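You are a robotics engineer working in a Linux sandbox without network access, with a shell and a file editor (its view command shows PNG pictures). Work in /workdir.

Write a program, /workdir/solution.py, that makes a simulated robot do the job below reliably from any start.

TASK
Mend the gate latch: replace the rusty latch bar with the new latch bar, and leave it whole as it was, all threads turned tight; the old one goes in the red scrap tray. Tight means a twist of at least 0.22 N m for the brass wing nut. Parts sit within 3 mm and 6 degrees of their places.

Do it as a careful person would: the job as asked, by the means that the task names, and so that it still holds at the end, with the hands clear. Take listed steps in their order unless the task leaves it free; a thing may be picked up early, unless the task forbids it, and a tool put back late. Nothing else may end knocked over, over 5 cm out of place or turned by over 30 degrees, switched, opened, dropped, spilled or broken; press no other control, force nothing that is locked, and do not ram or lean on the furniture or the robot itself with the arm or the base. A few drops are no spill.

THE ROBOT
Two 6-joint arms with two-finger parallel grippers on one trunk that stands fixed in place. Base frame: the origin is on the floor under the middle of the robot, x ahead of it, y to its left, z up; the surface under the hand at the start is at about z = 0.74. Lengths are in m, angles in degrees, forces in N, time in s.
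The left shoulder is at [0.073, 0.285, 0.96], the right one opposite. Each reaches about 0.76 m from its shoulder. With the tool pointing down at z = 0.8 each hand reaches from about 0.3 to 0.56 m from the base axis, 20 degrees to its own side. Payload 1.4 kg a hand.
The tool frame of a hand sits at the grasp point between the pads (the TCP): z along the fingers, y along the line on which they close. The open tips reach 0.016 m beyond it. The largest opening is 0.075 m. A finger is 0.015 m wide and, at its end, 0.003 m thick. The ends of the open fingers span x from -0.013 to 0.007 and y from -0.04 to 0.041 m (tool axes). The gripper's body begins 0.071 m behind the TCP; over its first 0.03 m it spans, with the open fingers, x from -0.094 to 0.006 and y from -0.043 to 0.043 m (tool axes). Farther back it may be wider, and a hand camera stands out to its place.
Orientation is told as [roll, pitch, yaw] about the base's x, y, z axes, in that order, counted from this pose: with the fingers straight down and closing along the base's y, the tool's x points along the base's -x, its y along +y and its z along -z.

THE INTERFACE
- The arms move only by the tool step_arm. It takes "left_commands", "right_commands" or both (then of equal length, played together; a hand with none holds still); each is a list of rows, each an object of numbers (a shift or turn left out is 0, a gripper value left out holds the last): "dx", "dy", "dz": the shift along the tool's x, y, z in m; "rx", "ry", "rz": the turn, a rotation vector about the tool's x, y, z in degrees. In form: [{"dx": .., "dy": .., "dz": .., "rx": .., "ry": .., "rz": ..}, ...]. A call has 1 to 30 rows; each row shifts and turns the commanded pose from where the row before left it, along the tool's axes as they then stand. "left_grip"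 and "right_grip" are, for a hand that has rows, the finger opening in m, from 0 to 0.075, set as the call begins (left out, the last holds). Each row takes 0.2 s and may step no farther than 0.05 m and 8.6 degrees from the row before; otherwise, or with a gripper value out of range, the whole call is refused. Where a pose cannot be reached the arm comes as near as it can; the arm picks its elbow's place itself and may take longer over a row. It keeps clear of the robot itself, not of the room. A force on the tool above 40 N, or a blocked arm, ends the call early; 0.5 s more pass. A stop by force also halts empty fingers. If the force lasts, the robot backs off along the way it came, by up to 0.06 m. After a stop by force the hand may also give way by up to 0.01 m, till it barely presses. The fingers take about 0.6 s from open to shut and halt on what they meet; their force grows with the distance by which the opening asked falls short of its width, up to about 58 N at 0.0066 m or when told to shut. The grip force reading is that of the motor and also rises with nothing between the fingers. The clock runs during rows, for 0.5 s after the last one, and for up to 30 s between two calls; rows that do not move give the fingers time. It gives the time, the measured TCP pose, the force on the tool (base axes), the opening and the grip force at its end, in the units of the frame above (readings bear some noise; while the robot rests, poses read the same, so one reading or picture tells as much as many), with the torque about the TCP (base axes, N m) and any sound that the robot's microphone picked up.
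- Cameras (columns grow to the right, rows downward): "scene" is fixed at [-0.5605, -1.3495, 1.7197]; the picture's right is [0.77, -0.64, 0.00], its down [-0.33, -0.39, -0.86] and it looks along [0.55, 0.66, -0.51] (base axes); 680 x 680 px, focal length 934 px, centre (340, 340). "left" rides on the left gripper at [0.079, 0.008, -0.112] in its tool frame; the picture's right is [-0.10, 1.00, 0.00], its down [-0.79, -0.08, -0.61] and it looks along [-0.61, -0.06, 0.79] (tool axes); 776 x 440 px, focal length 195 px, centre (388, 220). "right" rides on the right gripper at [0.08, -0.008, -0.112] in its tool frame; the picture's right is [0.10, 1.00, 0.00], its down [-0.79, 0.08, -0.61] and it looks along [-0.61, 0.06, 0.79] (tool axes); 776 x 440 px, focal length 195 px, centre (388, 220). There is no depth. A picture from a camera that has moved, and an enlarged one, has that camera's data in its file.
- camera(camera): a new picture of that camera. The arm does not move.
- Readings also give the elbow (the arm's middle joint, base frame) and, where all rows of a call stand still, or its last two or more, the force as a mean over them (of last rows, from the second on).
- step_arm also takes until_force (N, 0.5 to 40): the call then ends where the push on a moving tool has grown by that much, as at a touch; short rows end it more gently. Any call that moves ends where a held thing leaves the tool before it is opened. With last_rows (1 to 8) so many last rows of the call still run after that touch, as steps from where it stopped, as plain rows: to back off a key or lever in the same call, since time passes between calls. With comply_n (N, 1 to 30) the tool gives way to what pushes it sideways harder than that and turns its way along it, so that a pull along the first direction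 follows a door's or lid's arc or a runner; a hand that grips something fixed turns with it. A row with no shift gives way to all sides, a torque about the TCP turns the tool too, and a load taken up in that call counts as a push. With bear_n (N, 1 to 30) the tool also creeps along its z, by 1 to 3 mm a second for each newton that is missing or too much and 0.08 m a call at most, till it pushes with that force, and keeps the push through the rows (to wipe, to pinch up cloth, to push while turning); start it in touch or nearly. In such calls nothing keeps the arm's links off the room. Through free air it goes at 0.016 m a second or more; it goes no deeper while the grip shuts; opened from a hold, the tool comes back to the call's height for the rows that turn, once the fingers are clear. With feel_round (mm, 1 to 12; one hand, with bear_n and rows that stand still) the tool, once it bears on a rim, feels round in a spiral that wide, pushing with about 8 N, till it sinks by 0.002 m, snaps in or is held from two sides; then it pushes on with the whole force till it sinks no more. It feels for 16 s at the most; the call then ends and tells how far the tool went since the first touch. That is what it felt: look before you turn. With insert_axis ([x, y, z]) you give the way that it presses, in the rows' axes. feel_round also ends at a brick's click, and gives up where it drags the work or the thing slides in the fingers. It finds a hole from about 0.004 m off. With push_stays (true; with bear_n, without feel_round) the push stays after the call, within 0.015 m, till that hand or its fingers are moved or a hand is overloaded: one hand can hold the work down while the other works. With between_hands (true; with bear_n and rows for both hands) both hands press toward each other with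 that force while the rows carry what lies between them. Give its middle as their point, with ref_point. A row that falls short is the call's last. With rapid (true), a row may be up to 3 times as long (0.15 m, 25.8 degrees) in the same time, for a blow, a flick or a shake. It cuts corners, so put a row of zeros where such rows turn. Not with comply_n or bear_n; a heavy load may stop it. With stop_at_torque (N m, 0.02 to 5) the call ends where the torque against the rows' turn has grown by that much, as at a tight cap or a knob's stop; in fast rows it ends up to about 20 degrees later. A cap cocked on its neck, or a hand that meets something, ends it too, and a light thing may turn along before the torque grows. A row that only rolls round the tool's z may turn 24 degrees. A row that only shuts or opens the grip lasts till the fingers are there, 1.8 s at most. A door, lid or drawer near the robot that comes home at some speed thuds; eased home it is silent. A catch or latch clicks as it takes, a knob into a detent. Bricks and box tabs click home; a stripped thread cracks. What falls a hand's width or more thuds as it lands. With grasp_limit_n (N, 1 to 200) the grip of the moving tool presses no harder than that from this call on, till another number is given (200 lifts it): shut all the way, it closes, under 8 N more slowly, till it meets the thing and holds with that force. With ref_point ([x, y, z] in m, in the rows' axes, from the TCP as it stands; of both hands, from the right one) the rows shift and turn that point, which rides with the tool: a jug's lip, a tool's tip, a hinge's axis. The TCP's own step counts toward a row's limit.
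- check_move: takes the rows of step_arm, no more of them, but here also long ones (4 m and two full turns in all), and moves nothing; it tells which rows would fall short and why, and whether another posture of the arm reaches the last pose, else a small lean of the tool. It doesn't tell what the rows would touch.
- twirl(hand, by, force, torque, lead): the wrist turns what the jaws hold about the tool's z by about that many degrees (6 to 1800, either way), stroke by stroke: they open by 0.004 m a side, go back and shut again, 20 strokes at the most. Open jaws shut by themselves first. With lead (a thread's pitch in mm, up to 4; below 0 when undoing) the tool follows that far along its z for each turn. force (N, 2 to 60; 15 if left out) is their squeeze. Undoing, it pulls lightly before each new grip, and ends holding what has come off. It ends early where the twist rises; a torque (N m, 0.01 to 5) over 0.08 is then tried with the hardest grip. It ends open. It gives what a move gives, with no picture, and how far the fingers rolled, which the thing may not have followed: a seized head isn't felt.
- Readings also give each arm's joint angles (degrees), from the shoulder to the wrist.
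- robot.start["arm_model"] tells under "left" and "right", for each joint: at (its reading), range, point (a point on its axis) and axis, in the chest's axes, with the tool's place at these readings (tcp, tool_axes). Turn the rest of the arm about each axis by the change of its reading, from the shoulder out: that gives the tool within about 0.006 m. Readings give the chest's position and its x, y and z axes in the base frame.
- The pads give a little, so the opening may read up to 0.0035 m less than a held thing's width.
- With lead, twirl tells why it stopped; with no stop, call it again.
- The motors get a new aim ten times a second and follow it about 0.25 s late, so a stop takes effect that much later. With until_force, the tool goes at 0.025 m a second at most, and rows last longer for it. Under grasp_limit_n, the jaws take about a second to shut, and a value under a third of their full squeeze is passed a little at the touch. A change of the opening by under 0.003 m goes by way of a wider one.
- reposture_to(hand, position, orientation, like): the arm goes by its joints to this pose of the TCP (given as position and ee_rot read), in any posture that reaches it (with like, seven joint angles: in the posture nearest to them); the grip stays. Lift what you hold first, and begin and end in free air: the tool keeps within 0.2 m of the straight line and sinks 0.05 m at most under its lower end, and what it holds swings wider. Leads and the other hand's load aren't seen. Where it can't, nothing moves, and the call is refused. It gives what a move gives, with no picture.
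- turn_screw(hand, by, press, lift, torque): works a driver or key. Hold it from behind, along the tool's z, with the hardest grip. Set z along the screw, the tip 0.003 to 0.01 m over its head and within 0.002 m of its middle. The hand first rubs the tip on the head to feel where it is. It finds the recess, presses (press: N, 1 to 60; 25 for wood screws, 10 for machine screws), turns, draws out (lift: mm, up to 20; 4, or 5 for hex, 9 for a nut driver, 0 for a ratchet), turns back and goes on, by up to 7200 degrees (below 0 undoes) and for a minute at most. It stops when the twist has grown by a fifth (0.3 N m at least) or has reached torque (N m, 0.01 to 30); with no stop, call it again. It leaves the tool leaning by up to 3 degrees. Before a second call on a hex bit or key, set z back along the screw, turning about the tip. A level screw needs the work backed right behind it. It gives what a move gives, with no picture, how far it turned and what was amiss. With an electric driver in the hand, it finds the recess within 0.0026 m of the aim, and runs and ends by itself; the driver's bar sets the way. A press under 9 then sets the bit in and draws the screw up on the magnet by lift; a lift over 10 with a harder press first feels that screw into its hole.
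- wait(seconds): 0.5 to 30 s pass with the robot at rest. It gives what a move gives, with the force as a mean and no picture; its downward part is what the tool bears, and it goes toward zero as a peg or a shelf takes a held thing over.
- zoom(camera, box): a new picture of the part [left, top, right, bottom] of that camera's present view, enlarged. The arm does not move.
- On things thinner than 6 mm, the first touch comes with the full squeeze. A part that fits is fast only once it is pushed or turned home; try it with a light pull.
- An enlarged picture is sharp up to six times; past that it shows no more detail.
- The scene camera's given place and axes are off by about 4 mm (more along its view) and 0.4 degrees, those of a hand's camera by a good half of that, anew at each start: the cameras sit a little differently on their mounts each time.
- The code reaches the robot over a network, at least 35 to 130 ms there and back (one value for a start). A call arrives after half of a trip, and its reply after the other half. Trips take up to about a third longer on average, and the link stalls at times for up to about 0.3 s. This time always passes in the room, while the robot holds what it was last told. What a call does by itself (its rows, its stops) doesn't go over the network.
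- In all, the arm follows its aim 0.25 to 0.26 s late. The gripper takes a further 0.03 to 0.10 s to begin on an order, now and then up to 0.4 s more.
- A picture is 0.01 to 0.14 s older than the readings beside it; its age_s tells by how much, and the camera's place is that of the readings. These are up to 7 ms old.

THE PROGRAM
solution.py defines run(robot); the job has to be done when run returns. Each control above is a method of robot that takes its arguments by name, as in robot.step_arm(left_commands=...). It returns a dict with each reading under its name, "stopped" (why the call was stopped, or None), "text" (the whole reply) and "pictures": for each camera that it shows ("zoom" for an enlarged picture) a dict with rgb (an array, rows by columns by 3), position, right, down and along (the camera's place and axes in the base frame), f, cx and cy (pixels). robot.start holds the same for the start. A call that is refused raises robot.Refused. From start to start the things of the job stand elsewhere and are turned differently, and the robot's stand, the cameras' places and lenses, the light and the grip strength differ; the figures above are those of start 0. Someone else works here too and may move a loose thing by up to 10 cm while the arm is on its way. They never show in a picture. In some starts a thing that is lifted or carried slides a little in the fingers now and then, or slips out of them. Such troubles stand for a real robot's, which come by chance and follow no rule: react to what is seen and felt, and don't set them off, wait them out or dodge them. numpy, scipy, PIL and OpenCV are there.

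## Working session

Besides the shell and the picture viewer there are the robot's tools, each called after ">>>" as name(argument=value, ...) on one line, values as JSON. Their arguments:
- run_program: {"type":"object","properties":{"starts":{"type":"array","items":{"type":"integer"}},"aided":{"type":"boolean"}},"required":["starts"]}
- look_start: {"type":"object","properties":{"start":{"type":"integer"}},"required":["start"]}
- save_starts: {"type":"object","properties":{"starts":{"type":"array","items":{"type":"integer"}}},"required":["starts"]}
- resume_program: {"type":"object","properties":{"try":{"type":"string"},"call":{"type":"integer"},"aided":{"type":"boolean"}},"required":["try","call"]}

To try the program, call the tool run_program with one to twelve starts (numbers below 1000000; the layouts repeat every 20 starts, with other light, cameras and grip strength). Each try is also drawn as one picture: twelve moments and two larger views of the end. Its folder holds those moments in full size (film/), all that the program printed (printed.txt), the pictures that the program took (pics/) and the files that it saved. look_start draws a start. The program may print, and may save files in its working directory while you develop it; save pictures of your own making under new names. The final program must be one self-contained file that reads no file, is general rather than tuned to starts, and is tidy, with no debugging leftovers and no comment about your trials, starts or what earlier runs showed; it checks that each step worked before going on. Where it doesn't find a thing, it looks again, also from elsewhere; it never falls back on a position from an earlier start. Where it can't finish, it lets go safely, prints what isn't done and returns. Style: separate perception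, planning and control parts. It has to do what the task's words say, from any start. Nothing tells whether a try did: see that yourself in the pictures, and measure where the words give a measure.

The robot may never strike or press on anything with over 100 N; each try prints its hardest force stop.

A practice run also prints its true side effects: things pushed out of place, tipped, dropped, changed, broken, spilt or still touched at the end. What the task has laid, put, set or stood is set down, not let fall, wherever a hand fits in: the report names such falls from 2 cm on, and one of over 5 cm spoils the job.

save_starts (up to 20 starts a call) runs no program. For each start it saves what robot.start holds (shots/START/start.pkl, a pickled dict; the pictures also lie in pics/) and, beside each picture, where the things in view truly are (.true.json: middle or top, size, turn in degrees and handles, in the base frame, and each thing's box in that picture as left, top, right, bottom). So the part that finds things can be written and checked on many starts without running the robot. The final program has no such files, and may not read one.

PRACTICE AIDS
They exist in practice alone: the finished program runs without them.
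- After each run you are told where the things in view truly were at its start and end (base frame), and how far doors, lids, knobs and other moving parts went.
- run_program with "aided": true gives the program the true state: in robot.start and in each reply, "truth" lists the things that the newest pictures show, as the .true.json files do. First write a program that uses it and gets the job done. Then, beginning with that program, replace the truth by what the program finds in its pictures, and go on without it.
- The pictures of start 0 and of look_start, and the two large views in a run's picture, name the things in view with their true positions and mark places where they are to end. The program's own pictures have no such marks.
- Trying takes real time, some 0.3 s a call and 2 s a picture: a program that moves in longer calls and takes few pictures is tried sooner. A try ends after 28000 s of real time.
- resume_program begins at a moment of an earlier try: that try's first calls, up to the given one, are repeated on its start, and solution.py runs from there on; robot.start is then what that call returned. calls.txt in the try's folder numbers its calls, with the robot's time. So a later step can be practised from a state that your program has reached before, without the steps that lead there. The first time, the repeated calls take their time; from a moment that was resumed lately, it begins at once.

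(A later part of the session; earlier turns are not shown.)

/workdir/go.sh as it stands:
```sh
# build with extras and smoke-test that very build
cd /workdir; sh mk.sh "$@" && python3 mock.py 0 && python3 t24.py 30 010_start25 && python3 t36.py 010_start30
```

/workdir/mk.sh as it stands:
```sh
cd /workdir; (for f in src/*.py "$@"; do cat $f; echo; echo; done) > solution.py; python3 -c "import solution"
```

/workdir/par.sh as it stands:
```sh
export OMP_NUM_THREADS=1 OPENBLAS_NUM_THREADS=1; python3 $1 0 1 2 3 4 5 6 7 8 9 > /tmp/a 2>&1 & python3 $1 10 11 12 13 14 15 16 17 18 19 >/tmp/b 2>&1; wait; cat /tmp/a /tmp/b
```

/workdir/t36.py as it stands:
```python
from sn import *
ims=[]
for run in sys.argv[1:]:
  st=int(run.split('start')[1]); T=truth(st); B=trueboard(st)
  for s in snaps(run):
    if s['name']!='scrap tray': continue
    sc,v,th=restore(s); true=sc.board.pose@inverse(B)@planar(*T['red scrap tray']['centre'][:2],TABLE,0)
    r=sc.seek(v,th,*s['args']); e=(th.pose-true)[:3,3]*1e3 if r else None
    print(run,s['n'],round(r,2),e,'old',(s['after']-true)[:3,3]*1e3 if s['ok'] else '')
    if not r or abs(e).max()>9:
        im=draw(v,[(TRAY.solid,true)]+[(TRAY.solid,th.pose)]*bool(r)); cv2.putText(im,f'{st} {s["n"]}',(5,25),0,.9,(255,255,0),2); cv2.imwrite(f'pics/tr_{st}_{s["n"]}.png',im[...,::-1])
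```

```bash
cd /workdir; time sh par.sh t16.py; sed -n 120,175p mock.py
```

```text
0|r0 /180 c0.0>[-75. -48.]c0.7 |r0 /180 c0.0>[-10. -48.]c0.6 |r0 /180 c0.0>[-10.  48.]c1.1 |str r-0 y-6>-6 c0.2|ros r-16 y-29>16 c0.9|rus r-0 y24>-60 c0.5|new r-0 y78>-66 c1.4 4s
1|r0 /180 c0.0>[-75. -48.]c0.1 |r0 /180 c0.0>[-10. -48.]c0.6 |r0 /180 c0.0>[-10.  48.]c0.6 |str r-0 y-22>-22 c0.2|ros r-8 y-45>0 c0.4|rus l-8 y-7>-75 c1.1|new r-0 y77>-37 c1.0 4s
2|r0 /180 c0.0>[-75. -48.]c0.6 |r0 /180 c0.0>[-10. -48.]c0.6 |r-16 /180 c0.9>[-75.  48.]c1.1 |str r-8 y3>3 c0.3|ros r-8 y-19>-19 c1.3|rus r-0 y33>-60 c0.5|new r-0 y69>-12 c0.4 3s
3|l-8 /180 c0.7>[-75. -48.]c0.7 |l0 /180 c0.1>[-10. -48.]c0.6 |l-8 /180 c0.2>[-10.  48.]c1.1 |str r-0 y-12>-12 c0.7|ros l-8 y-34>10 c1.8|rus l-0 y3>-75 c0.4|new r-8 y88>-27 c1.2* 5s
4|r0 /180 c0.1>[-75.  48.]c0.7 |r0 /180 c0.0>[-10. -48.]c0.6 |r0 /180 c0.0>[-10.  48.]c0.7 |str r-0 y8>8 c0.2|ros r8 y-15>-15 c0.4|rus l-0 y-7>75 c0.9|new r-0 y74>-7 c0.9* 5s
5|r0 /180 c0.0>[-75. -48.]c0.1 |r8 /90 c2.8>[-10. -48.]c0.7 |r0 /180 c0.0>[-10.  48.]c0.7 |str r-8 y-26>64 c2.9|ros r-0 y41>-4 c1.2|rus r-0 y19>-45 c4.3 r0.7|new r-0 y80>-41 c0.5* 4s
6|r0 /180 c0.0>[-75. -48.]c0.6 |r0 /180 c0.0>[-10. -48.]c0.6 |r0 /180 c0.0>[-10.  48.]c0.6 |str r-0 y2>2 c0.2|ros r-8 y-20>-20 c0.4|rus l-0 y2>90 c1.2*|new r-0 y-48>2 c0.6 4s
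7|r0 /180 c0.0>[-75. -48.]c0.7 |r0 /180 c0.0>[-10. -48.]c0.6 |r0 /180 c0.0>[-10.  48.]c0.7 |str r-0 y-20>-20 c0.2|ros r-8 y-42>2 c0.4|rus l-24 y-5>-75 c2.4|new r-0 y70>-20 c0.8 4s
8|r0 /180 c0.0>[-75.  48.]c0.7 |r0 /180 c0.0>[-10. -48.]c0.8 |r0 /180 c0.0>[-10.  48.]c0.6 |str r-0 y0>0 c0.2|ros r-0 y-68>23 c0.5|rus r-0 y-15>75 c0.4|new r-0 y-85>15 c0.5* 5s
9|r0 /90 c2.5>[-75.  48.]c0.2 |r8 /90 c2.7>[-10.  48.]c0.4 |r0 /180 c0.0>[-140.   48.]c1.9 |str r-0 y8>8 c0.2|ros r16 y-15>30 c1.4|rus l-0 y-7>75 c4.0|new r-0 y-108>23 c1.3* 4s
10|r0 /180 c0.1>[-10.  48.]c0.3 |r24 /90 c17.4>[-75. -48.]c1.5 |r0 /180 c0.0>[-75.  48.]c0.9 |str r24 y-21>-21 c69.4 r-2.0|ros r-0 y46>-44 c1.3|rus l-0 y-21>-90 c4.3|new r-0 y53>-21 c0.7 5s
11|r0 /180 c0.1>[-75.  48.]c0.7 |r0 /180 c0.0>[-10. -48.]c0.6 |r0 /180 c0.0>[-10.  48.]c0.7 |str r-8 y29>29 c0.4|ros r-0 y-38>7 c0.2|rus l-0 y14>75 c0.9|new r-0 y61>14 c0.8 5s
12|r24 /90 c7.3>[-75.  48.]c1.0 |r0 /180 c0.0>[-10.  48.]c0.7 |r0 /180 c0.2>[-140.   48.]c2.1 |str r-8 y27>27 c0.4|ros r16 y5>50 c3.4|rus l-0 y12>75 c4.0|new r-0 y26>27 c0.6 3s
13|r0 /180 c0.0>[-75. -48.]c0.7 |r0 /180 c0.0>[-10. -48.]c0.6 |r-8 /180 c0.2>[-10.  48.]c0.7 |str r-0 y-2>-2 c0.2|ros r-8 y-25>-25 c0.7|rus l-24 y-17>75 c2.4|new r-0 y75>-17 c0.9 5s
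14|r0 /180 c0.1>[-75. -48.]c0.7 |r0 /180 c0.0>[-10. -48.]c0.6 |r-16 /180 c0.6>[-75.  48.]c2.2 |str r-8 y-2>-2 c0.3|ros r-8 y-25>20 c1.3|rus r-0 y28>-60 c0.6|new r-8 y48>-32 c0.7* 5s
15|r0 /180 c0.0>[-75. -48.]c0.2 |r0 /180 c1.5>[-10. -48.]c0.8 |r0 /180 c0.0>[-10.  48.]c0.8 |str r16 y-18>-18 c0.9|ros r-8 y-40>4 c0.8|rus r-0 y27>-45 c4.4 r0.7|new r-0 y65>-18 c0.3 3s
16|r8 /90 c2.7>[-75.  48.]c0.2 |r0 /180 c0.0>[-10.  48.]c0.7 |r0 /180 c0.0>[-140.   48.]c1.9 |str r-0 y16>16 c0.2|ros r8 y-7>38 c0.8|rus l-0 y1>75 c4.0|new r-0 y68>1 c0.9 3s
17|r0 /180 c0.0>[-75.  48.]c0.6 |r0 /180 c0.0>[-10. -48.]c0.6 |r0 /180 c0.0>[-10.  48.]c0.7 |str r-0 y8>8 c0.2|ros r-8 y-15>-15 c0.3|rus r-16 y-7>75 c2.2 r0.7|new r-0 y98>-7 c0.6 4s
18|r0 /180 c0.0>[-75. -48.]c0.7 |r0 /180 c0.0>[-10. -48.]c0.6 |r0 /180 c0.0>[-10.  48.]c0.7 |str r-0 y-5>-5 c0.2|ros r-8 y-28>17 c0.4|rus r-0 y25>-60 c0.5|new r-0 y63>-20 c0.3 3s
19|r-8 /180 c0.2>[-75. -48.]c0.7 |r0 /180 c0.0>[-10. -48.]c0.7 |r-16 /180 c0.7>[-10.  48.]c1.0 |str r-8 y11>11 c0.4|ros r-8 y-11>-11 c0.4|rus l-0 y-4>75 c0.9|new r-0 y64>-4 c0.8 5s
    return .95*ok
def align(sc,arm,v):
    sc.calibration.state[3:]=0; sc.calibration.reset_board(w.sc.board.pose); sc._follow_board([]); return sees(v,w.sc.board) or True
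Scene.picture,Scene.measure,Scene.seek,Scene.align,Scene.calibrate_mount=picture,measure,seek,align,lambda s,a:None
def sight(sc,v): sc.leaflet.pose=w.sc.leaflet.pose; return 2
Scene.sight_leaflet=sight
S.search=lambda *a:[w.sc.board.pose]
if hasattr(S,'hook'):
    for n in('measure','seek'): S.hook(Scene,n,S._m(n))
import signal
def _to(*a): raise TimeoutError
signal.signal(signal.SIGALRM,_to)
for seed in map(int,sys.argv[1:]):
    signal.alarm(int(os.environ.get('TO',100)))
    seed+=int(os.environ.get('ADD',0)); t0=time.time(); w=W(seed); w.pics=0; out=io.StringIO()
    try:
        with contextlib.redirect_stdout(out): S.run(w)
    except Exception:
        import traceback; print([f.name for f in traceback.extract_tb(sys.exc_info()[2]) if f.name!='g'],repr(sys.exc_info()[1]))
    sc=w.sc; good=sc.in_tray(sc.rusty_bar) and all(sc.seated(p) for p in sc.parts[1:]) and all((h or 1)<-PITCH*11/360 for h in w.h.values())
    L=[l.replace('Setback: ','')[:200] for l in out.getvalue().split('\n') if l and 'mended' not in l and 'calls' not in l]
    print(seed,'OK' if good else 'FAIL',f'{w.clock:.0f}s p{w.pics} cpu{time.time()-t0:.0f}',w.worst,w.ev[:6],dict(collections.Counter(L)),flush=True)
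real	0m43.067s
user	1m22.981s
sys	0m1.071s
```

```bash
cd /workdir; sh mk.sh; time TO=300 sh par.sh mock.py
```

```text
0 OK 1134s p175 cpu15 (0.85, 8) [] {}
1 OK 1128s p174 cpu16 (0.8, 5) [] {}
2 OK 1122s p174 cpu16 (0.85, 330) [] {}
3 OK 1141s p174 cpu18 (0.48, 321) [] {}
4 OK 1130s p174 cpu18 (0.88, 488) [] {}
5 OK 1231s p200 cpu21 (0.72, 580) [] {}
6 OK 1128s p174 cpu17 (0.99, 605) [] {}
7 OK 1126s p174 cpu17 (0.87, 964) [] {}
8 OK 1122s p174 cpu19 (0.55, 4) [] {}
9 OK 1357s p228 cpu20 (0.47, 631) [] {}
10 OK 1294s p204 cpu19 (0.71, 616) ['slid'] {}
11 OK 1121s p174 cpu17 (1,) [] {}
12 OK 1259s p205 cpu18 (0.76, 696) ['slid'] {}
13 OK 1125s p174 cpu18 (0.95, 582) [] {}
14 OK 1131s p174 cpu20 (0.24, 3) [] {}
15 OK 1127s p174 cpu20 (0.64, 870) [] {}
16 OK 1240s p201 cpu19 (0.61, 564) [] {}
17 OK 1112s p174 cpu17 (0.68, 519) [] {}
18 OK 1119s p174 cpu16 (0.95, 958) [] {}
19 OK 1133s p174 cpu17 (0.5, 4) [] {}
real	3m1.765s
user	5m55.736s
sys	0m0.553s
```

```bash
cd /workdir; sh go.sh dev.py; rm -rf src_v5; cp -r src src_v5
```

```text
0 OK 1134s p175 cpu17 (0.85, 8) [] {}
010_start25 [-0.1 -2.2 -0.3] 1 1 1 2 1 1 2 S1 2 2 2 1 2 1 2 1
      [-0.3  0.4 -0.1 -0.2  0.1  2.2] [-0.2  0.2  0.2 -1.2 -0.8 -0.5]
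010_start30 13 0.98 [-2.1  5.4  0. ] old [ 6.8  6.6 -9.7]
```

>>> run_program(starts=[82,83,86,87,88,94,95,99,90,92,80,89], aided=true)

```text
start 82: the program ran to its end; ended at 1169 s after 775 calls; force stops 0; side effects: none; picture: runs/016_start82/film.png
truly, at the start (base frame, m): latch board middle [0.337, -0.157, 0.772], turned -87.0 degrees; new latch bar middle [0.318, -0.444, 0.758], turned -6.0 degrees; iron rosette middle [0.331, -0.032, 0.789], turned -87.0 degrees; guide strap middle [0.34, -0.212, 0.79], turned 3.0 degrees; brass wing nut middle [0.331, -0.032, 0.803], turned -87.0 degrees; brass wing nut middle [0.306, -0.213, 0.805], turned -87.0 degrees; brass wing nut middle [0.374, -0.21, 0.805], turned -87.0 degrees; rusty latch bar middle [0.337, -0.147, 0.795], turned -87.0 degrees; red scrap tray top [0.34, 0.115, 0.744], turned -90.0 degrees; red scrap tray middle [0.34, 0.115, 0.755], turned -90.0 degrees; gate latch leaflet middle [0.498, -0.186, 0.888], turned -93.0 degrees; beeswax candle middle [0.235, 0.364, 0.783], turned -90.0 degrees; beeswax candle middle [0.235, 0.412, 0.783], turned -90.0 degrees
truly, at the end (base frame, m): latch board middle [0.337, -0.157, 0.772], turned -87.0 degrees; new latch bar middle [0.336, -0.147, 0.795], turned -87.0 degrees; iron rosette middle [0.331, -0.033, 0.789], turned -87.0 degrees; guide strap middle [0.341, -0.213, 0.79], turned 3.0 degrees; brass wing nut middle [0.33, -0.033, 0.803], turned -1.0 degrees; brass wing nut middle [0.307, -0.214, 0.805], turned -31.0 degrees; brass wing nut middle [0.374, -0.21, 0.805], turned -28.0 degrees; rusty latch bar middle [0.339, 0.115, 0.762], turned 180.0 degrees; red scrap tray top [0.34, 0.115, 0.744], turned -90.0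 degrees; beeswax candle middle [0.235, 0.364, 0.783], turned -90.0 degrees; beeswax candle middle [0.235, 0.412, 0.783], turned -90.0 degrees; beeswax candle middle [0.235, 0.46, 0.783], turned -90.0 degrees; beeswax candle middle [0.235, 0.508, 0.783], turned -90.0 degrees; red scrap tray middle [0.34, 0.115, 0.755], turned -90.0 degrees; gate latch leaflet middle [0.498, -0.186, 0.888], turned -93.0 degrees; candlestick leaflet middle [0.429, 0.705, 0.873], turned -90.0 degrees
The gate latch is mended.

calls 775 pics 177 clock 1168.9 cpu 86

start 83: the program ran to its end; ended at 1350 s after 969 calls; force stops 0; side effects: none; picture: runs/016_start83/film.png
truly, at the start (base frame, m): latch board middle [0.385, -0.007, 0.772], turned -102.0 degrees; new latch bar middle [0.465, -0.319, 0.758], turned 13.0 degrees; iron rosette middle [0.41, 0.115, 0.789], turned -102.0 degrees; guide strap middle [0.374, -0.061, 0.79], turned -12.0 degrees; brass wing nut middle [0.41, 0.115, 0.803], turned -102.0 degrees; brass wing nut middle [0.341, -0.054, 0.805], turned -102.0 degrees; brass wing nut middle [0.408, -0.068, 0.805], turned -102.0 degrees; rusty latch bar middle [0.387, 0.002, 0.795], turned -102.0 degrees; red scrap tray top [0.39, 0.265, 0.744], turned -90.0 degrees; red scrap tray middle [0.39, 0.265, 0.755], turned -90.0 degrees; beeswax candle middle [0.285, 0.514, 0.783], turned -90.0 degrees; beeswax candle middle [0.285, 0.562, 0.783], turned -90.0 degrees; gate latch leaflet middle [0.557, -0.047, 0.888], turned -90.0 degrees; bench light switch middle [0.604, -0.55, 1.151], turned to 12.0 degrees (shut -12.0, open 12.0); brass spacer middle [0.155, 0.55, 0.757], turned -90.0 degrees; beeswax candle middle [0.285, 0.61, 0.783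], turned -90.0 degrees
truly, at the end (base frame, m): latch board middle [0.372, 0.01, 0.772], turned -118.0 degrees; new latch bar middle [0.377, 0.019, 0.795], turned -118.0 degrees; iron rosette middle [0.43, 0.12, 0.789], turned -163.0 degrees; guide strap middle [0.346, -0.039, 0.79], turned -28.0 degrees; brass wing nut middle [0.43, 0.121, 0.803], turned 177.0 degrees; brass wing nut middle [0.316, -0.023, 0.805], turned -64.0 degrees; brass wing nut middle [0.377, -0.055, 0.805], turned -24.0 degrees; rusty latch bar middle [0.401, 0.266, 0.762], turned -180.0 degrees; red scrap tray top [0.39, 0.265, 0.744], turned -90.0 degrees; red scrap tray middle [0.39, 0.265, 0.755], turned -90.0 degrees; beeswax candle middle [0.285, 0.514, 0.783], turned -90.0 degrees; beeswax candle middle [0.285, 0.562, 0.783], turned -90.0 degrees; brass spacer middle [0.155, 0.55, 0.757], turned -90.0 degrees; beeswax candle middle [0.285, 0.61, 0.783], turned -90.0 degrees; brass candle cup middle [0.078, 0.55, 0.757], turned -90.0 degrees; beeswax candle middle [0.285, 0.658, 0.783], turned -90.0 degrees
truly, parts that move: bench light switch turns from -12 (shut) to 12 (open) degrees: 12 at the start, 12 to 12 on the way, 12 at the end
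Setback: the left arm fell short: out of reach.
Setback: the near wing nut is not as it was left.
Setback: the near wing nut is not between the fingers.
Setback: the near wing nut is not between the fingers.
Setback: the fingers have not got the far wing nut.
Setback: the rosette has slipped out of the fingers.
The gate latch is mended.
[139] !!left hand out of reach, approached as far as the a [498] !!stopped in row 10 (right hand): the held thing lef
calls 969 pics 202 clock 1349.9 cpu 101

start 86: the program ran to its end; ended at 1111 s after 780 calls; force stops 0; side effects: none; picture: runs/016_start86/film.png
truly, at the start (base frame, m): latch board middle [0.35, -0.102, 0.772], turned -88.0 degrees; new latch bar middle [0.411, -0.385, 0.758], turned -138.0 degrees; iron rosette middle [0.344, 0.023, 0.789], turned -88.0 degrees; guide strap middle [0.352, -0.157, 0.79], turned 2.0 degrees; brass wing nut middle [0.344, 0.023, 0.803], turned -88.0 degrees; brass wing nut middle [0.318, -0.158, 0.805], turned -88.0 degrees; brass wing nut middle [0.386, -0.155, 0.805], turned -88.0 degrees; rusty latch bar middle [0.349, -0.092, 0.795], turned -88.0 degrees; red scrap tray top [0.44, 0.165, 0.744], turned -90.0 degrees; red scrap tray middle [0.44, 0.165, 0.755], turned -90.0 degrees; gate latch leaflet middle [0.608, -0.131, 0.888], turned -85.0 degrees; beeswax candle middle [0.335, 0.414, 0.783], turned -90.0 degrees; beeswax candle middle [0.335, 0.462, 0.783], turned -90.0 degrees; brass spacer middle [0.205, 0.45, 0.757], turned -90.0 degrees; beeswax candle middle [0.335, 0.51, 0.783], turned -90.0 degrees
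truly, at the end (base frame, m): latch board middle [0.347, -0.102, 0.772], turned -88.0 degrees; new latch bar middle [0.346, -0.092, 0.795], turned -88.0 degrees; iron rosette middle [0.342, 0.023, 0.789], turned -88.0 degrees; guide strap middle [0.349, -0.156, 0.79], turned 2.0 degrees; brass wing nut middle [0.342, 0.023, 0.803], turned -2.0 degrees; brass wing nut middle [0.315, -0.159, 0.805], turned -22.0 degrees; brass wing nut middle [0.383, -0.156, 0.805], turned -25.0 degrees; rusty latch bar middle [0.438, 0.163, 0.762], turned 0.0 degrees; red scrap tray top [0.44, 0.165, 0.744], turned -90.0 degrees; beeswax candle middle [0.335, 0.414, 0.783], turned -90.0 degrees; beeswax candle middle [0.335, 0.462, 0.783], turned -90.0 degrees; brass spacer middle [0.205, 0.45, 0.757], turned -90.0 degrees; beeswax candle middle [0.335, 0.51, 0.783], turned -90.0 degrees; brass candle cup middle [0.128, 0.45, 0.757], turned -90.0 degrees; iron ball middle [0.205, 0.535, 0.76], turned -90.0 degrees; brass candle cup middle [0.06, 0.415, 0.757], turned -90.0 degrees
The gate latch is mended.

calls 780 pics 176 clock 1110.5 cpu 89

start 87: the program ran to its end; ended at 1206 s after 844 calls; force stops 0; side effects: none; picture: runs/016_start87/film.png
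truly, at the start (base frame, m): latch board middle [0.393, -0.145, 0.772], turned -110.0 degrees; new latch bar middle [0.408, -0.476, 0.758], turned -20.0 degrees; iron rosette middle [0.437, -0.028, 0.789], turned -110.0 degrees; guide strap middle [0.374, -0.197, 0.79], turned -20.0 degrees; brass wing nut middle [0.437, -0.028, 0.803], turned -110.0 degrees; brass wing nut middle [0.342, -0.185, 0.805], turned -110.0 degrees; brass wing nut middle [0.406, -0.209, 0.805], turned -110.0 degrees; rusty latch bar middle [0.397, -0.136, 0.795], turned -110.0 degrees; red scrap tray top [0.44, 0.115, 0.744], turned -90.0 degrees; red scrap tray middle [0.44, 0.115, 0.755], turned -90.0 degrees; gate latch leaflet middle [0.609, -0.182, 0.888], turned -89.0 degrees; beeswax candle middle [0.335, 0.364, 0.783], turned -90.0 degrees; beeswax candle middle [0.335, 0.412, 0.783], turned -90.0 degrees; brass spacer middle [0.205, 0.4, 0.757], turned -90.0 degrees; beeswax candle middle [0.335, 0.46, 0.783], turned -90.0 degrees
truly, at the end (base frame, m): latch board middle [0.393, -0.148, 0.772], turned -111.0 degrees; new latch bar middle [0.397, -0.138, 0.795], turned -111.0 degrees; iron rosette middle [0.437, -0.031, 0.789], turned -111.0 degrees; guide strap middle [0.374, -0.199, 0.79], turned -21.0 degrees; brass wing nut middle [0.438, -0.031, 0.803], turned -9.0 degrees; brass wing nut middle [0.341, -0.187, 0.805], turned -25.0 degrees; brass wing nut middle [0.405, -0.211, 0.805], turned 133.0 degrees; rusty latch bar middle [0.442, 0.117, 0.762], turned 0.0 degrees; red scrap tray top [0.44, 0.115, 0.744], turned -90.0 degrees; beeswax candle middle [0.335, 0.364, 0.783], turned -90.0 degrees; beeswax candle middle [0.335, 0.412, 0.783], turned -90.0 degrees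; brass spacer middle [0.205, 0.4, 0.757], turned -90.0 degrees; beeswax candle middle [0.335, 0.46, 0.783], turned -90.0 degrees; brass candle cup middle [0.128, 0.4, 0.757], turned -90.0 degrees; iron ball middle [0.205, 0.485, 0.76], turned -90.0 degrees; beeswax candle middle [0.335, 0.508, 0.783], turned -90.0 degrees
Setback: the fingers have slipped off the pivot wing nut.
Setback: the rosette has slipped out of the fingers.
Setback: the rosette has slipped out of the fingers.
The gate latch is mended.
[422] !!stopped in row 10 (right hand): the held thing lef [439] !!stopped in row 10 (right hand): the held thing lef
calls 844 pics 188 clock 1206.1 cpu 77

start 88: the program ran to its end; ended at 1113 s after 777 calls; force stops 0; side effects: none; picture: runs/016_start88/film.png
truly, at the start (base frame, m): latch board middle [0.293, -0.28, 0.772], turned -90.0 degrees; new latch bar middle [0.444, -0.534, 0.758], turned 170.0 degrees; iron rosette middle [0.293, -0.155, 0.789], turned -90.0 degrees; guide strap middle [0.293, -0.335, 0.79], turned 0.0 degrees; brass wing nut middle [0.293, -0.155, 0.803], turned -90.0 degrees; brass wing nut middle [0.259, -0.335, 0.805], turned -90.0 degrees; brass wing nut middle [0.327, -0.335, 0.805], turned -90.0 degrees; rusty latch bar middle [0.293, -0.27, 0.795], turned -90.0 degrees; red scrap tray top [0.34, 0.065, 0.744], turned -90.0 degrees; red scrap tray middle [0.34, 0.065, 0.755], turned -90.0 degrees; gate latch leaflet middle [0.52, -0.269, 0.888], turned -89.0 degrees; beeswax candle middle [0.235, 0.314, 0.783], turned -90.0 degrees; beeswax candle middle [0.235, 0.362, 0.783], turned -90.0 degrees
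truly, at the end (base frame, m): latch board middle [0.295, -0.28, 0.772], turned -90.0 degrees; new latch bar middle [0.295, -0.269, 0.795], turned -90.0 degrees; iron rosette middle [0.295, -0.154, 0.789], turned -90.0 degrees; guide strap middle [0.295, -0.334, 0.79], turned 1.0 degrees; brass wing nut middle [0.295, -0.155, 0.803], turned 162.0 degrees; brass wing nut middle [0.261, -0.335, 0.805], turned -32.0 degrees; brass wing nut middle [0.329, -0.335, 0.805], turned -32.0 degrees; rusty latch bar middle [0.34, 0.067, 0.762], turned 0.0 degrees; red scrap tray top [0.34, 0.065, 0.744], turned -90.0 degrees; beeswax candle middle [0.235, 0.314, 0.783], turned -90.0 degrees; beeswax candle middle [0.235, 0.362, 0.783], turned -90.0 degrees; beeswax candle middle [0.235, 0.41, 0.783], turned -90.0 degrees; beeswax candle middle [0.235, 0.458, 0.783], turned -90.0 degrees; beeswax candle middle [0.235, 0.506, 0.783], turned -90.0 degrees; red scrap tray middle [0.34, 0.065, 0.755], turned -90.0 degrees; gate latch leaflet middle [0.52, -0.269, 0.888], turned -89.0 degrees
truly, parts that move: bench light switch turns from -12 (shut) to 12 (open) degrees: 12 at the start, 12 to 12 on the way, 12 at the end
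The gate latch is mended.

calls 777 pics 179 clock 1112.9 cpu 78

start 94: the program ran to its end; ended at 1103 s after 750 calls; force stops 0; side effects: none; picture: runs/016_start94/film.png
truly, at the start (base frame, m): latch board middle [0.383, -0.186, 0.772], turned -92.0 degrees; new latch bar middle [0.476, -0.507, 0.758], turned -12.0 degrees; iron rosette middle [0.387, -0.061, 0.789], turned -92.0 degrees; guide strap middle [0.381, -0.241, 0.79], turned -2.0 degrees; brass wing nut middle [0.387, -0.061, 0.803], turned -92.0 degrees; brass wing nut middle [0.347, -0.24, 0.805], turned -92.0 degrees; brass wing nut middle [0.415, -0.242, 0.805], turned -92.0 degrees; rusty latch bar middle [0.383, -0.176, 0.795], turned -92.0 degrees; red scrap tray top [0.39, 0.065, 0.744], turned -90.0 degrees; red scrap tray middle [0.39, 0.065, 0.755], turned -90.0 degrees; gate latch leaflet middle [0.543, -0.224, 0.888], turned -90.0 degrees; beeswax candle middle [0.285, 0.314, 0.783], turned -90.0 degrees; beeswax candle middle [0.285, 0.362, 0.783], turned -90.0 degrees; brass spacer middle [0.155, 0.35, 0.757], turned -90.0 degrees; beeswax candle middle [0.285, 0.41, 0.783], turned -90.0 degrees
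truly, at the end (base frame, m): latch board middle [0.383, -0.186, 0.772], turned -91.0 degrees; new latch bar middle [0.383, -0.176, 0.795], turned -91.0 degrees; iron rosette middle [0.386, -0.062, 0.789], turned -91.0 degrees; guide strap middle [0.382, -0.241, 0.79], turned -2.0 degrees; brass wing nut middle [0.386, -0.061, 0.803], turned -18.0 degrees; brass wing nut middle [0.348, -0.24, 0.805], turned -31.0 degrees; brass wing nut middle [0.416, -0.242, 0.805], turned -28.0 degrees; rusty latch bar middle [0.389, 0.065, 0.762], turned -180.0 degrees; red scrap tray top [0.39, 0.065, 0.744], turned -90.0 degrees; beeswax candle middle [0.285, 0.506, 0.783], turned -90.0 degrees; red scrap tray middle [0.39, 0.065, 0.755], turned -90.0 degrees; candlestick foot middle [0.19, 0.655, 0.819], turned -90.0 degrees; candlestick leaflet middle [0.479, 0.655, 0.873], turned -90.0 degrees; gate latch leaflet middle [0.543, -0.224, 0.888], turned -90.0 degrees
The gate latch is mended.

calls 750 pics 176 clock 1103.4 cpu 77

start 95: the program ran to its end; ended at 1137 s after 729 calls; force stops 0; side effects: none; picture: runs/016_start95/film.png
truly, at the start (base frame, m): latch board middle [0.271, -0.155, 0.772], turned -108.0 degrees; new latch bar middle [0.309, -0.512, 0.758], turned -25.0 degrees; iron rosette middle [0.309, -0.035, 0.789], turned -108.0 degrees; guide strap middle [0.255, -0.207, 0.79], turned -18.0 degrees; brass wing nut middle [0.309, -0.035, 0.803], turned -108.0 degrees; brass wing nut middle [0.222, -0.197, 0.805], turned -108.0 degrees; brass wing nut middle [0.287, -0.217, 0.805], turned -108.0 degrees; rusty latch bar middle [0.274, -0.145, 0.795], turned -108.0 degrees; red scrap tray top [0.29, 0.115, 0.744],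 turned -90.0 degrees; gate latch leaflet middle [0.473, -0.198, 0.888], turned -91.0 degrees; red scrap tray middle [0.29, 0.115, 0.755], turned -90.0 degrees; beeswax candle middle [0.185, 0.364, 0.783], turned -90.0 degrees; beeswax candle middle [0.185, 0.412, 0.783], turned -90.0 degrees
truly, at the end (base frame, m): latch board middle [0.272, -0.155, 0.772], turned -107.0 degrees; new latch bar middle [0.275, -0.145, 0.795], turned -107.0 degrees; iron rosette middle [0.308, -0.035, 0.789], turned -107.0 degrees; guide strap middle [0.257, -0.207, 0.79], turned -17.0 degrees; brass wing nut middle [0.309, -0.035, 0.803], turned 174.0 degrees; brass wing nut middle [0.223, -0.197, 0.805], turned -21.0 degrees; brass wing nut middle [0.288, -0.217, 0.805], turned -34.0 degrees; rusty latch bar middle [0.299, 0.117, 0.762], turned -180.0 degrees; red scrap tray top [0.29, 0.115, 0.744], turned -90.0 degrees; beeswax candle middle [0.185, 0.364, 0.783], turned -90.0 degrees; red scrap tray middle [0.29, 0.115, 0.755], turned -90.0 degrees; bench light switch middle [0.504, -0.7, 1.151], turned to 12.0 degrees (shut -12.0, open 12.0); brass candle cup middle [-0.09, 0.365, 0.757], turned -90.0 degrees; gate latch leaflet middle [0.473, -0.198, 0.888], turned -91.0 degrees; brass candle cup middle [-0.09, 0.435, 0.757], turned -90.0 degrees; candlestick leaflet middle [0.379, 0.705, 0.873], turned -90.0 degrees
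truly, parts that move: bench light switch turns from -12 (shut) to 12 (open) degrees: 12 at the start, 12 to 12 on the way, 12 at the end
The gate latch is mended.

calls 729 pics 176 clock 1136.5 cpu 74

start 99: the program ran to its end; ended at 1133 s after 791 calls; force stops 0; side effects: none; picture: runs/016_start99/film.png
truly, at the start (base frame, m): latch board middle [0.352, -0.045, 0.772], turned -79.0 degrees; new latch bar middle [0.338, -0.357, 0.758], turned -11.0 degrees; iron rosette middle [0.328, 0.077, 0.789], turned -79.0 degrees; guide strap middle [0.363, -0.099, 0.79], turned 11.0 degrees; brass wing nut middle [0.328, 0.077, 0.803], turned -79.0 degrees; brass wing nut middle [0.329, -0.106, 0.805], turned -79.0 degrees; brass wing nut middle [0.396, -0.093, 0.805], turned -79.0 degrees; rusty latch bar middle [0.35, -0.035, 0.795], turned -79.0 degrees; red scrap tray top [0.34, 0.215, 0.744], turned -90.0 degrees; gate latch leaflet middle [0.528, -0.088, 0.888], turned -89.0 degrees; red scrap tray middle [0.34, 0.215, 0.755], turned -90.0 degrees; beeswax candle middle [0.235, 0.464, 0.783], turned -90.0 degrees; beeswax candle middle [0.235, 0.512, 0.783], turned -90.0 degrees
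truly, at the end (base frame, m): latch board middle [0.351, -0.045, 0.772], turned -79.0 degrees; new latch bar middle [0.35, -0.035, 0.795], turned -79.0 degrees; iron rosette middle [0.327, 0.078, 0.789], turned -79.0 degrees; guide strap middle [0.361, -0.099, 0.79], turned 11.0 degrees; brass wing nut middle [0.327, 0.077, 0.803], turned 10.0 degrees; brass wing nut middle [0.329, -0.106, 0.805], turned -16.0 degrees; brass wing nut middle [0.395, -0.093, 0.805], turned -24.0 degrees; rusty latch bar middle [0.34, 0.216, 0.762], turned 0.0 degrees; red scrap tray top [0.34, 0.215, 0.744], turned -90.0 degrees; beeswax candle middle [0.235, 0.464, 0.783], turned -90.0 degrees; red scrap tray middle [0.34, 0.215, 0.755], turned -90.0 degrees; beeswax candle middle [0.235, 0.512, 0.783], turned -90.0 degrees; beeswax candle middle [0.235, 0.56, 0.783], turned -90.0 degrees; beeswax candle middle [0.235, 0.608, 0.783], turned -90.0 degrees; iron ball middle [0.105, 0.585, 0.76], turned -90.0 degrees; beeswax candle middle [0.235, 0.656, 0.783], turned -90.0 degrees
Setback: the rosette has slipped out of the fingers.
The gate latch is mended.
[332] !!stopped in row 7 (right hand): the held thing left
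calls 791 pics 177 clock 1132.6 cpu 71

start 90: the program ran to its end; ended at 1286 s after 913 calls; force stops 0; side effects: none; picture: runs/016_start90/film.png
truly, at the start (base frame, m): latch board middle [0.241, -0.116, 0.772], turned -112.0 degrees; new latch bar middle [0.314, -0.42, 0.758], turned -37.0 degrees; iron rosette middle [0.287, 0.001, 0.789], turned -112.0 degrees; guide strap middle [0.221, -0.167, 0.79], turned -22.0 degrees; brass wing nut middle [0.287, 0.001, 0.803], turned -112.0 degrees; brass wing nut middle [0.189, -0.154, 0.805], turned -112.0 degrees; brass wing nut middle [0.252, -0.179, 0.805], turned -112.0 degrees; rusty latch bar middle [0.245, -0.106, 0.795], turned -112.0 degrees; red scrap tray top [0.29, 0.215, 0.744], turned -90.0 degrees; gate latch leaflet middle [0.467, -0.081, 0.888], turned -85.0 degrees; red scrap tray middle [0.29, 0.215, 0.755], turned -90.0 degrees; beeswax candle middle [0.185, 0.464, 0.783], turned -90.0 degrees
truly, at the end (base frame, m): latch board middle [0.261, -0.116, 0.772], turned -113.0 degrees; new latch bar middle [0.265, -0.106, 0.795], turned -113.0 degrees; iron rosette middle [0.311, -0.001, 0.789], turned -113.0 degrees; guide strap middle [0.24, -0.166, 0.79], turned -23.0 degrees; brass wing nut middle [0.31, -0.001, 0.803], turned 2.0 degrees; brass wing nut middle [0.208, -0.153, 0.805], turned -77.0 degrees; brass wing nut middle [0.27, -0.18, 0.805], turned 157.0 degrees; rusty latch bar middle [0.298, 0.213, 0.762], turned 180.0 degrees; red scrap tray top [0.29, 0.215, 0.744], turned -90.0 degrees; beeswax candle middle [0.185, 0.464, 0.783], turned -90.0 degrees; red scrap tray middle [0.29, 0.215, 0.755], turned -90.0 degrees; beeswax candle middle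 [0.185, 0.512, 0.783], turned -90.0 degrees; beeswax candle middle [0.185, 0.56, 0.783], turned -90.0 degrees; beeswax candle middle [0.185, 0.608, 0.783], turned -90.0 degrees
Setback: the strap has slipped out of the fingers.
The gate latch is mended.
[514] !!stopped in row 1 (right hand): the held thing left
calls 913 pics 206 clock 1286.0 cpu 92

start 92: the program ran to its end; ended at 1224 s after 896 calls; force stops 0; side effects: none; picture: runs/016_start92/film.png
truly, at the start (base frame, m): latch board middle [0.251, -0.141, 0.772], turned -63.0 degrees; new latch bar middle [0.255, -0.462, 0.758], turned -64.0 degrees; iron rosette middle [0.195, -0.029, 0.789], turned -63.0 degrees; guide strap middle [0.276, -0.19, 0.79], turned 27.0 degrees; brass wing nut middle [0.195, -0.029, 0.803], turned -63.0 degrees; brass wing nut middle [0.245, -0.205, 0.805], turned -63.0 degrees; brass wing nut middle [0.306, -0.175, 0.805], turned -63.0 degrees; rusty latch bar middle [0.247, -0.132, 0.795], turned -63.0 degrees; red scrap tray top [0.29, 0.115, 0.744], turned -90.0 degrees; red scrap tray middle [0.29, 0.115, 0.755], turned -90.0 degrees; gate latch leaflet middle [0.466, -0.181, 0.888], turned -92.0 degrees; beeswax candle middle [0.185, 0.364, 0.783], turned -90.0 degrees; beeswax candle middle [0.185, 0.412, 0.783], turned -90.0 degrees; beeswax candle middle [0.185, 0.46, 0.783], turned -90.0 degrees
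truly, at the end (base frame, m): latch board middle [0.266, -0.14, 0.772], turned -65.0 degrees; new latch bar middle [0.262, -0.131, 0.795], turned -65.0 degrees; iron rosette middle [0.213, -0.026, 0.789], turned -65.0 degrees; guide strap middle [0.288, -0.19, 0.79], turned 25.0 degrees; brass wing nut middle [0.213, -0.026, 0.803], turned -82.0 degrees; brass wing nut middle [0.258, -0.204, 0.805], turned -26.0 degrees; brass wing nut middle [0.32, -0.175, 0.805], turned -29.0 degrees; rusty latch bar middle [0.295, 0.123, 0.762], turned 0.0 degrees; red scrap tray top [0.29, 0.115, 0.744], turned -90.0 degrees; beeswax candle middle [0.185, 0.364, 0.783], turned -90.0 degrees; beeswax candle middle [0.185, 0.412, 0.783], turned -90.0 degrees; beeswax candle middle [0.185, 0.46, 0.783], turned -90.0 degrees; beeswax candle middle [0.185, 0.508, 0.783], turned -90.0 degrees; red scrap tray middle [0.29, 0.115, 0.755], turned -90.0 degrees; beeswax candle middle [0.185, 0.556, 0.783], turned -90.0 degrees; gate latch leaflet middle [0.466, -0.181, 0.888], turned -92.0 degrees
The gate latch is mended.

calls 896 pics 202 clock 1223.7 cpu 91

start 80: the program ran to its end; ended at 1131 s after 761 calls; force stops 0; side effects: none; picture: runs/016_start80/film.png
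truly, at the start (base frame, m): latch board middle [0.378, -0.193, 0.772], turned -96.0 degrees; new latch bar middle [0.395, -0.507, 0.758], turned 48.0 degrees; iron rosette middle [0.392, -0.069, 0.789], turned -96.0 degrees; guide strap middle [0.372, -0.248, 0.79], turned -6.0 degrees; brass wing nut middle [0.392, -0.069, 0.803], turned -96.0 degrees; brass wing nut middle [0.338, -0.244, 0.805], turned -96.0 degrees; brass wing nut middle [0.406, -0.251, 0.805], turned -96.0 degrees; rusty latch bar middle [0.379, -0.183, 0.795], turned -96.0 degrees; red scrap tray top [0.39, 0.065, 0.744], turned -90.0 degrees; red scrap tray middle [0.39, 0.065, 0.755], turned -90.0 degrees; gate latch leaflet middle [0.575, -0.242, 0.888], turned -88.0 degrees; beeswax candle middle [0.285, 0.314, 0.783], turned -90.0 degrees; beeswax candle middle [0.285, 0.362, 0.783], turned -90.0 degrees; brass spacer middle [0.155, 0.35, 0.757], turned -90.0 degrees; beeswax candle middle [0.285, 0.41, 0.783], turned -90.0 degrees
truly, at the end (base frame, m): latch board middle [0.376, -0.193, 0.772], turned -96.0 degrees; new latch bar middle [0.377, -0.184, 0.795], turned -96.0 degrees; iron rosette middle [0.39, -0.07, 0.789], turned -96.0 degrees; guide strap middle [0.37, -0.249, 0.79], turned -6.0 degrees; brass wing nut middle [0.39, -0.069, 0.803], turned -10.0 degrees; brass wing nut middle [0.336, -0.244, 0.805], turned -27.0 degrees; brass wing nut middle [0.404, -0.252, 0.805], turned -29.0 degrees; rusty latch bar middle [0.391, 0.065, 0.762], turned -180.0 degrees; red scrap tray top [0.39, 0.065, 0.744], turned -90.0 degrees; beeswax candle middle [0.285, 0.314, 0.783], turned -90.0 degrees; beeswax candle middle [0.285, 0.362, 0.783], turned -90.0 degrees; beeswax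 candle middle [0.285, 0.41, 0.783], turned -90.0 degrees; beeswax candle middle [0.285, 0.458, 0.783], turned -90.0 degrees; beeswax candle middle [0.285, 0.506, 0.783], turned -90.0 degrees; red scrap tray middle [0.39, 0.065, 0.755], turned -90.0 degrees; candlestick foot middle [0.19, 0.655, 0.819], turned -90.0 degrees
The gate latch is mended.

calls 761 pics 175 clock 1130.8 cpu 78

start 89: the program ran to its end; ended at 1303 s after 999 calls; force stops 0; side effects: none; picture: runs/016_start89/film.png
truly, at the start (base frame, m): latch board middle [0.245, -0.131, 0.772], turned -82.0 degrees; new latch bar middle [0.269, -0.455, 0.758], turned 147.0 degrees; iron rosette middle [0.227, -0.007, 0.789], turned -82.0 degrees; guide strap middle [0.253, -0.185, 0.79], turned 8.0 degrees; brass wing nut middle [0.227, -0.007, 0.803], turned -82.0 degrees; brass wing nut middle [0.219, -0.19, 0.805], turned -82.0 degrees; brass wing nut middle [0.286, -0.18, 0.805], turned -82.0 degrees; rusty latch bar middle [0.243, -0.121, 0.795], turned -82.0 degrees; red scrap tray top [0.29, 0.115, 0.744], turned -90.0 degrees; gate latch leaflet middle [0.472, -0.197, 0.888], turned -91.0 degrees; red scrap tray middle [0.29, 0.115, 0.755], turned -90.0 degrees; beeswax candle middle [0.185, 0.364, 0.783], turned -90.0 degrees; beeswax candle middle [0.185, 0.412, 0.783], turned -90.0 degrees
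truly, at the end (base frame, m): latch board middle [0.244, -0.13, 0.772], turned -81.0 degrees; new latch bar middle [0.243, -0.12, 0.795], turned -81.0 degrees; iron rosette middle [0.225, -0.007, 0.789], turned -81.0 degrees; guide strap middle [0.252, -0.184, 0.79], turned 9.0 degrees; brass wing nut middle [0.225, -0.007, 0.803], turned 102.0 degrees; brass wing nut middle [0.219, -0.19, 0.805], turned -78.0 degrees; brass wing nut middle [0.286, -0.18, 0.805], turned -21.0 degrees; rusty latch bar middle [0.294, 0.123, 0.762], turned 0.0 degrees; red scrap tray top [0.29, 0.115, 0.744], turned -90.0 degrees; beeswax candle middle [0.185, 0.364, 0.783], turned -90.0 degrees; beeswax candle middle [0.185, 0.412, 0.783], turned -90.0 degrees; beeswax candle middle [0.185, 0.46, 0.783], turned -90.0 degrees; beeswax candle middle [0.185, 0.508, 0.783], turned -90.0 degrees; red scrap tray middle [0.29, 0.115, 0.755], turned -90.0 degrees; beeswax candle middle [0.185, 0.556, 0.783], turned -90.0 degrees; bench light switch middle [0.504, -0.7, 1.151], turned to 12.0 degrees (shut -12.0, open 12.0)
truly, parts that move: bench light switch turns from -12 (shut) to 12 (open) degrees: 12 at the start, 12 to 12 on the way, 12 at the end
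Setback: the rosette is not where it was.
Setback: the rosette is not between the fingers.
The gate latch is mended.

calls 999 pics 227 clock 1302.5 cpu 101
```

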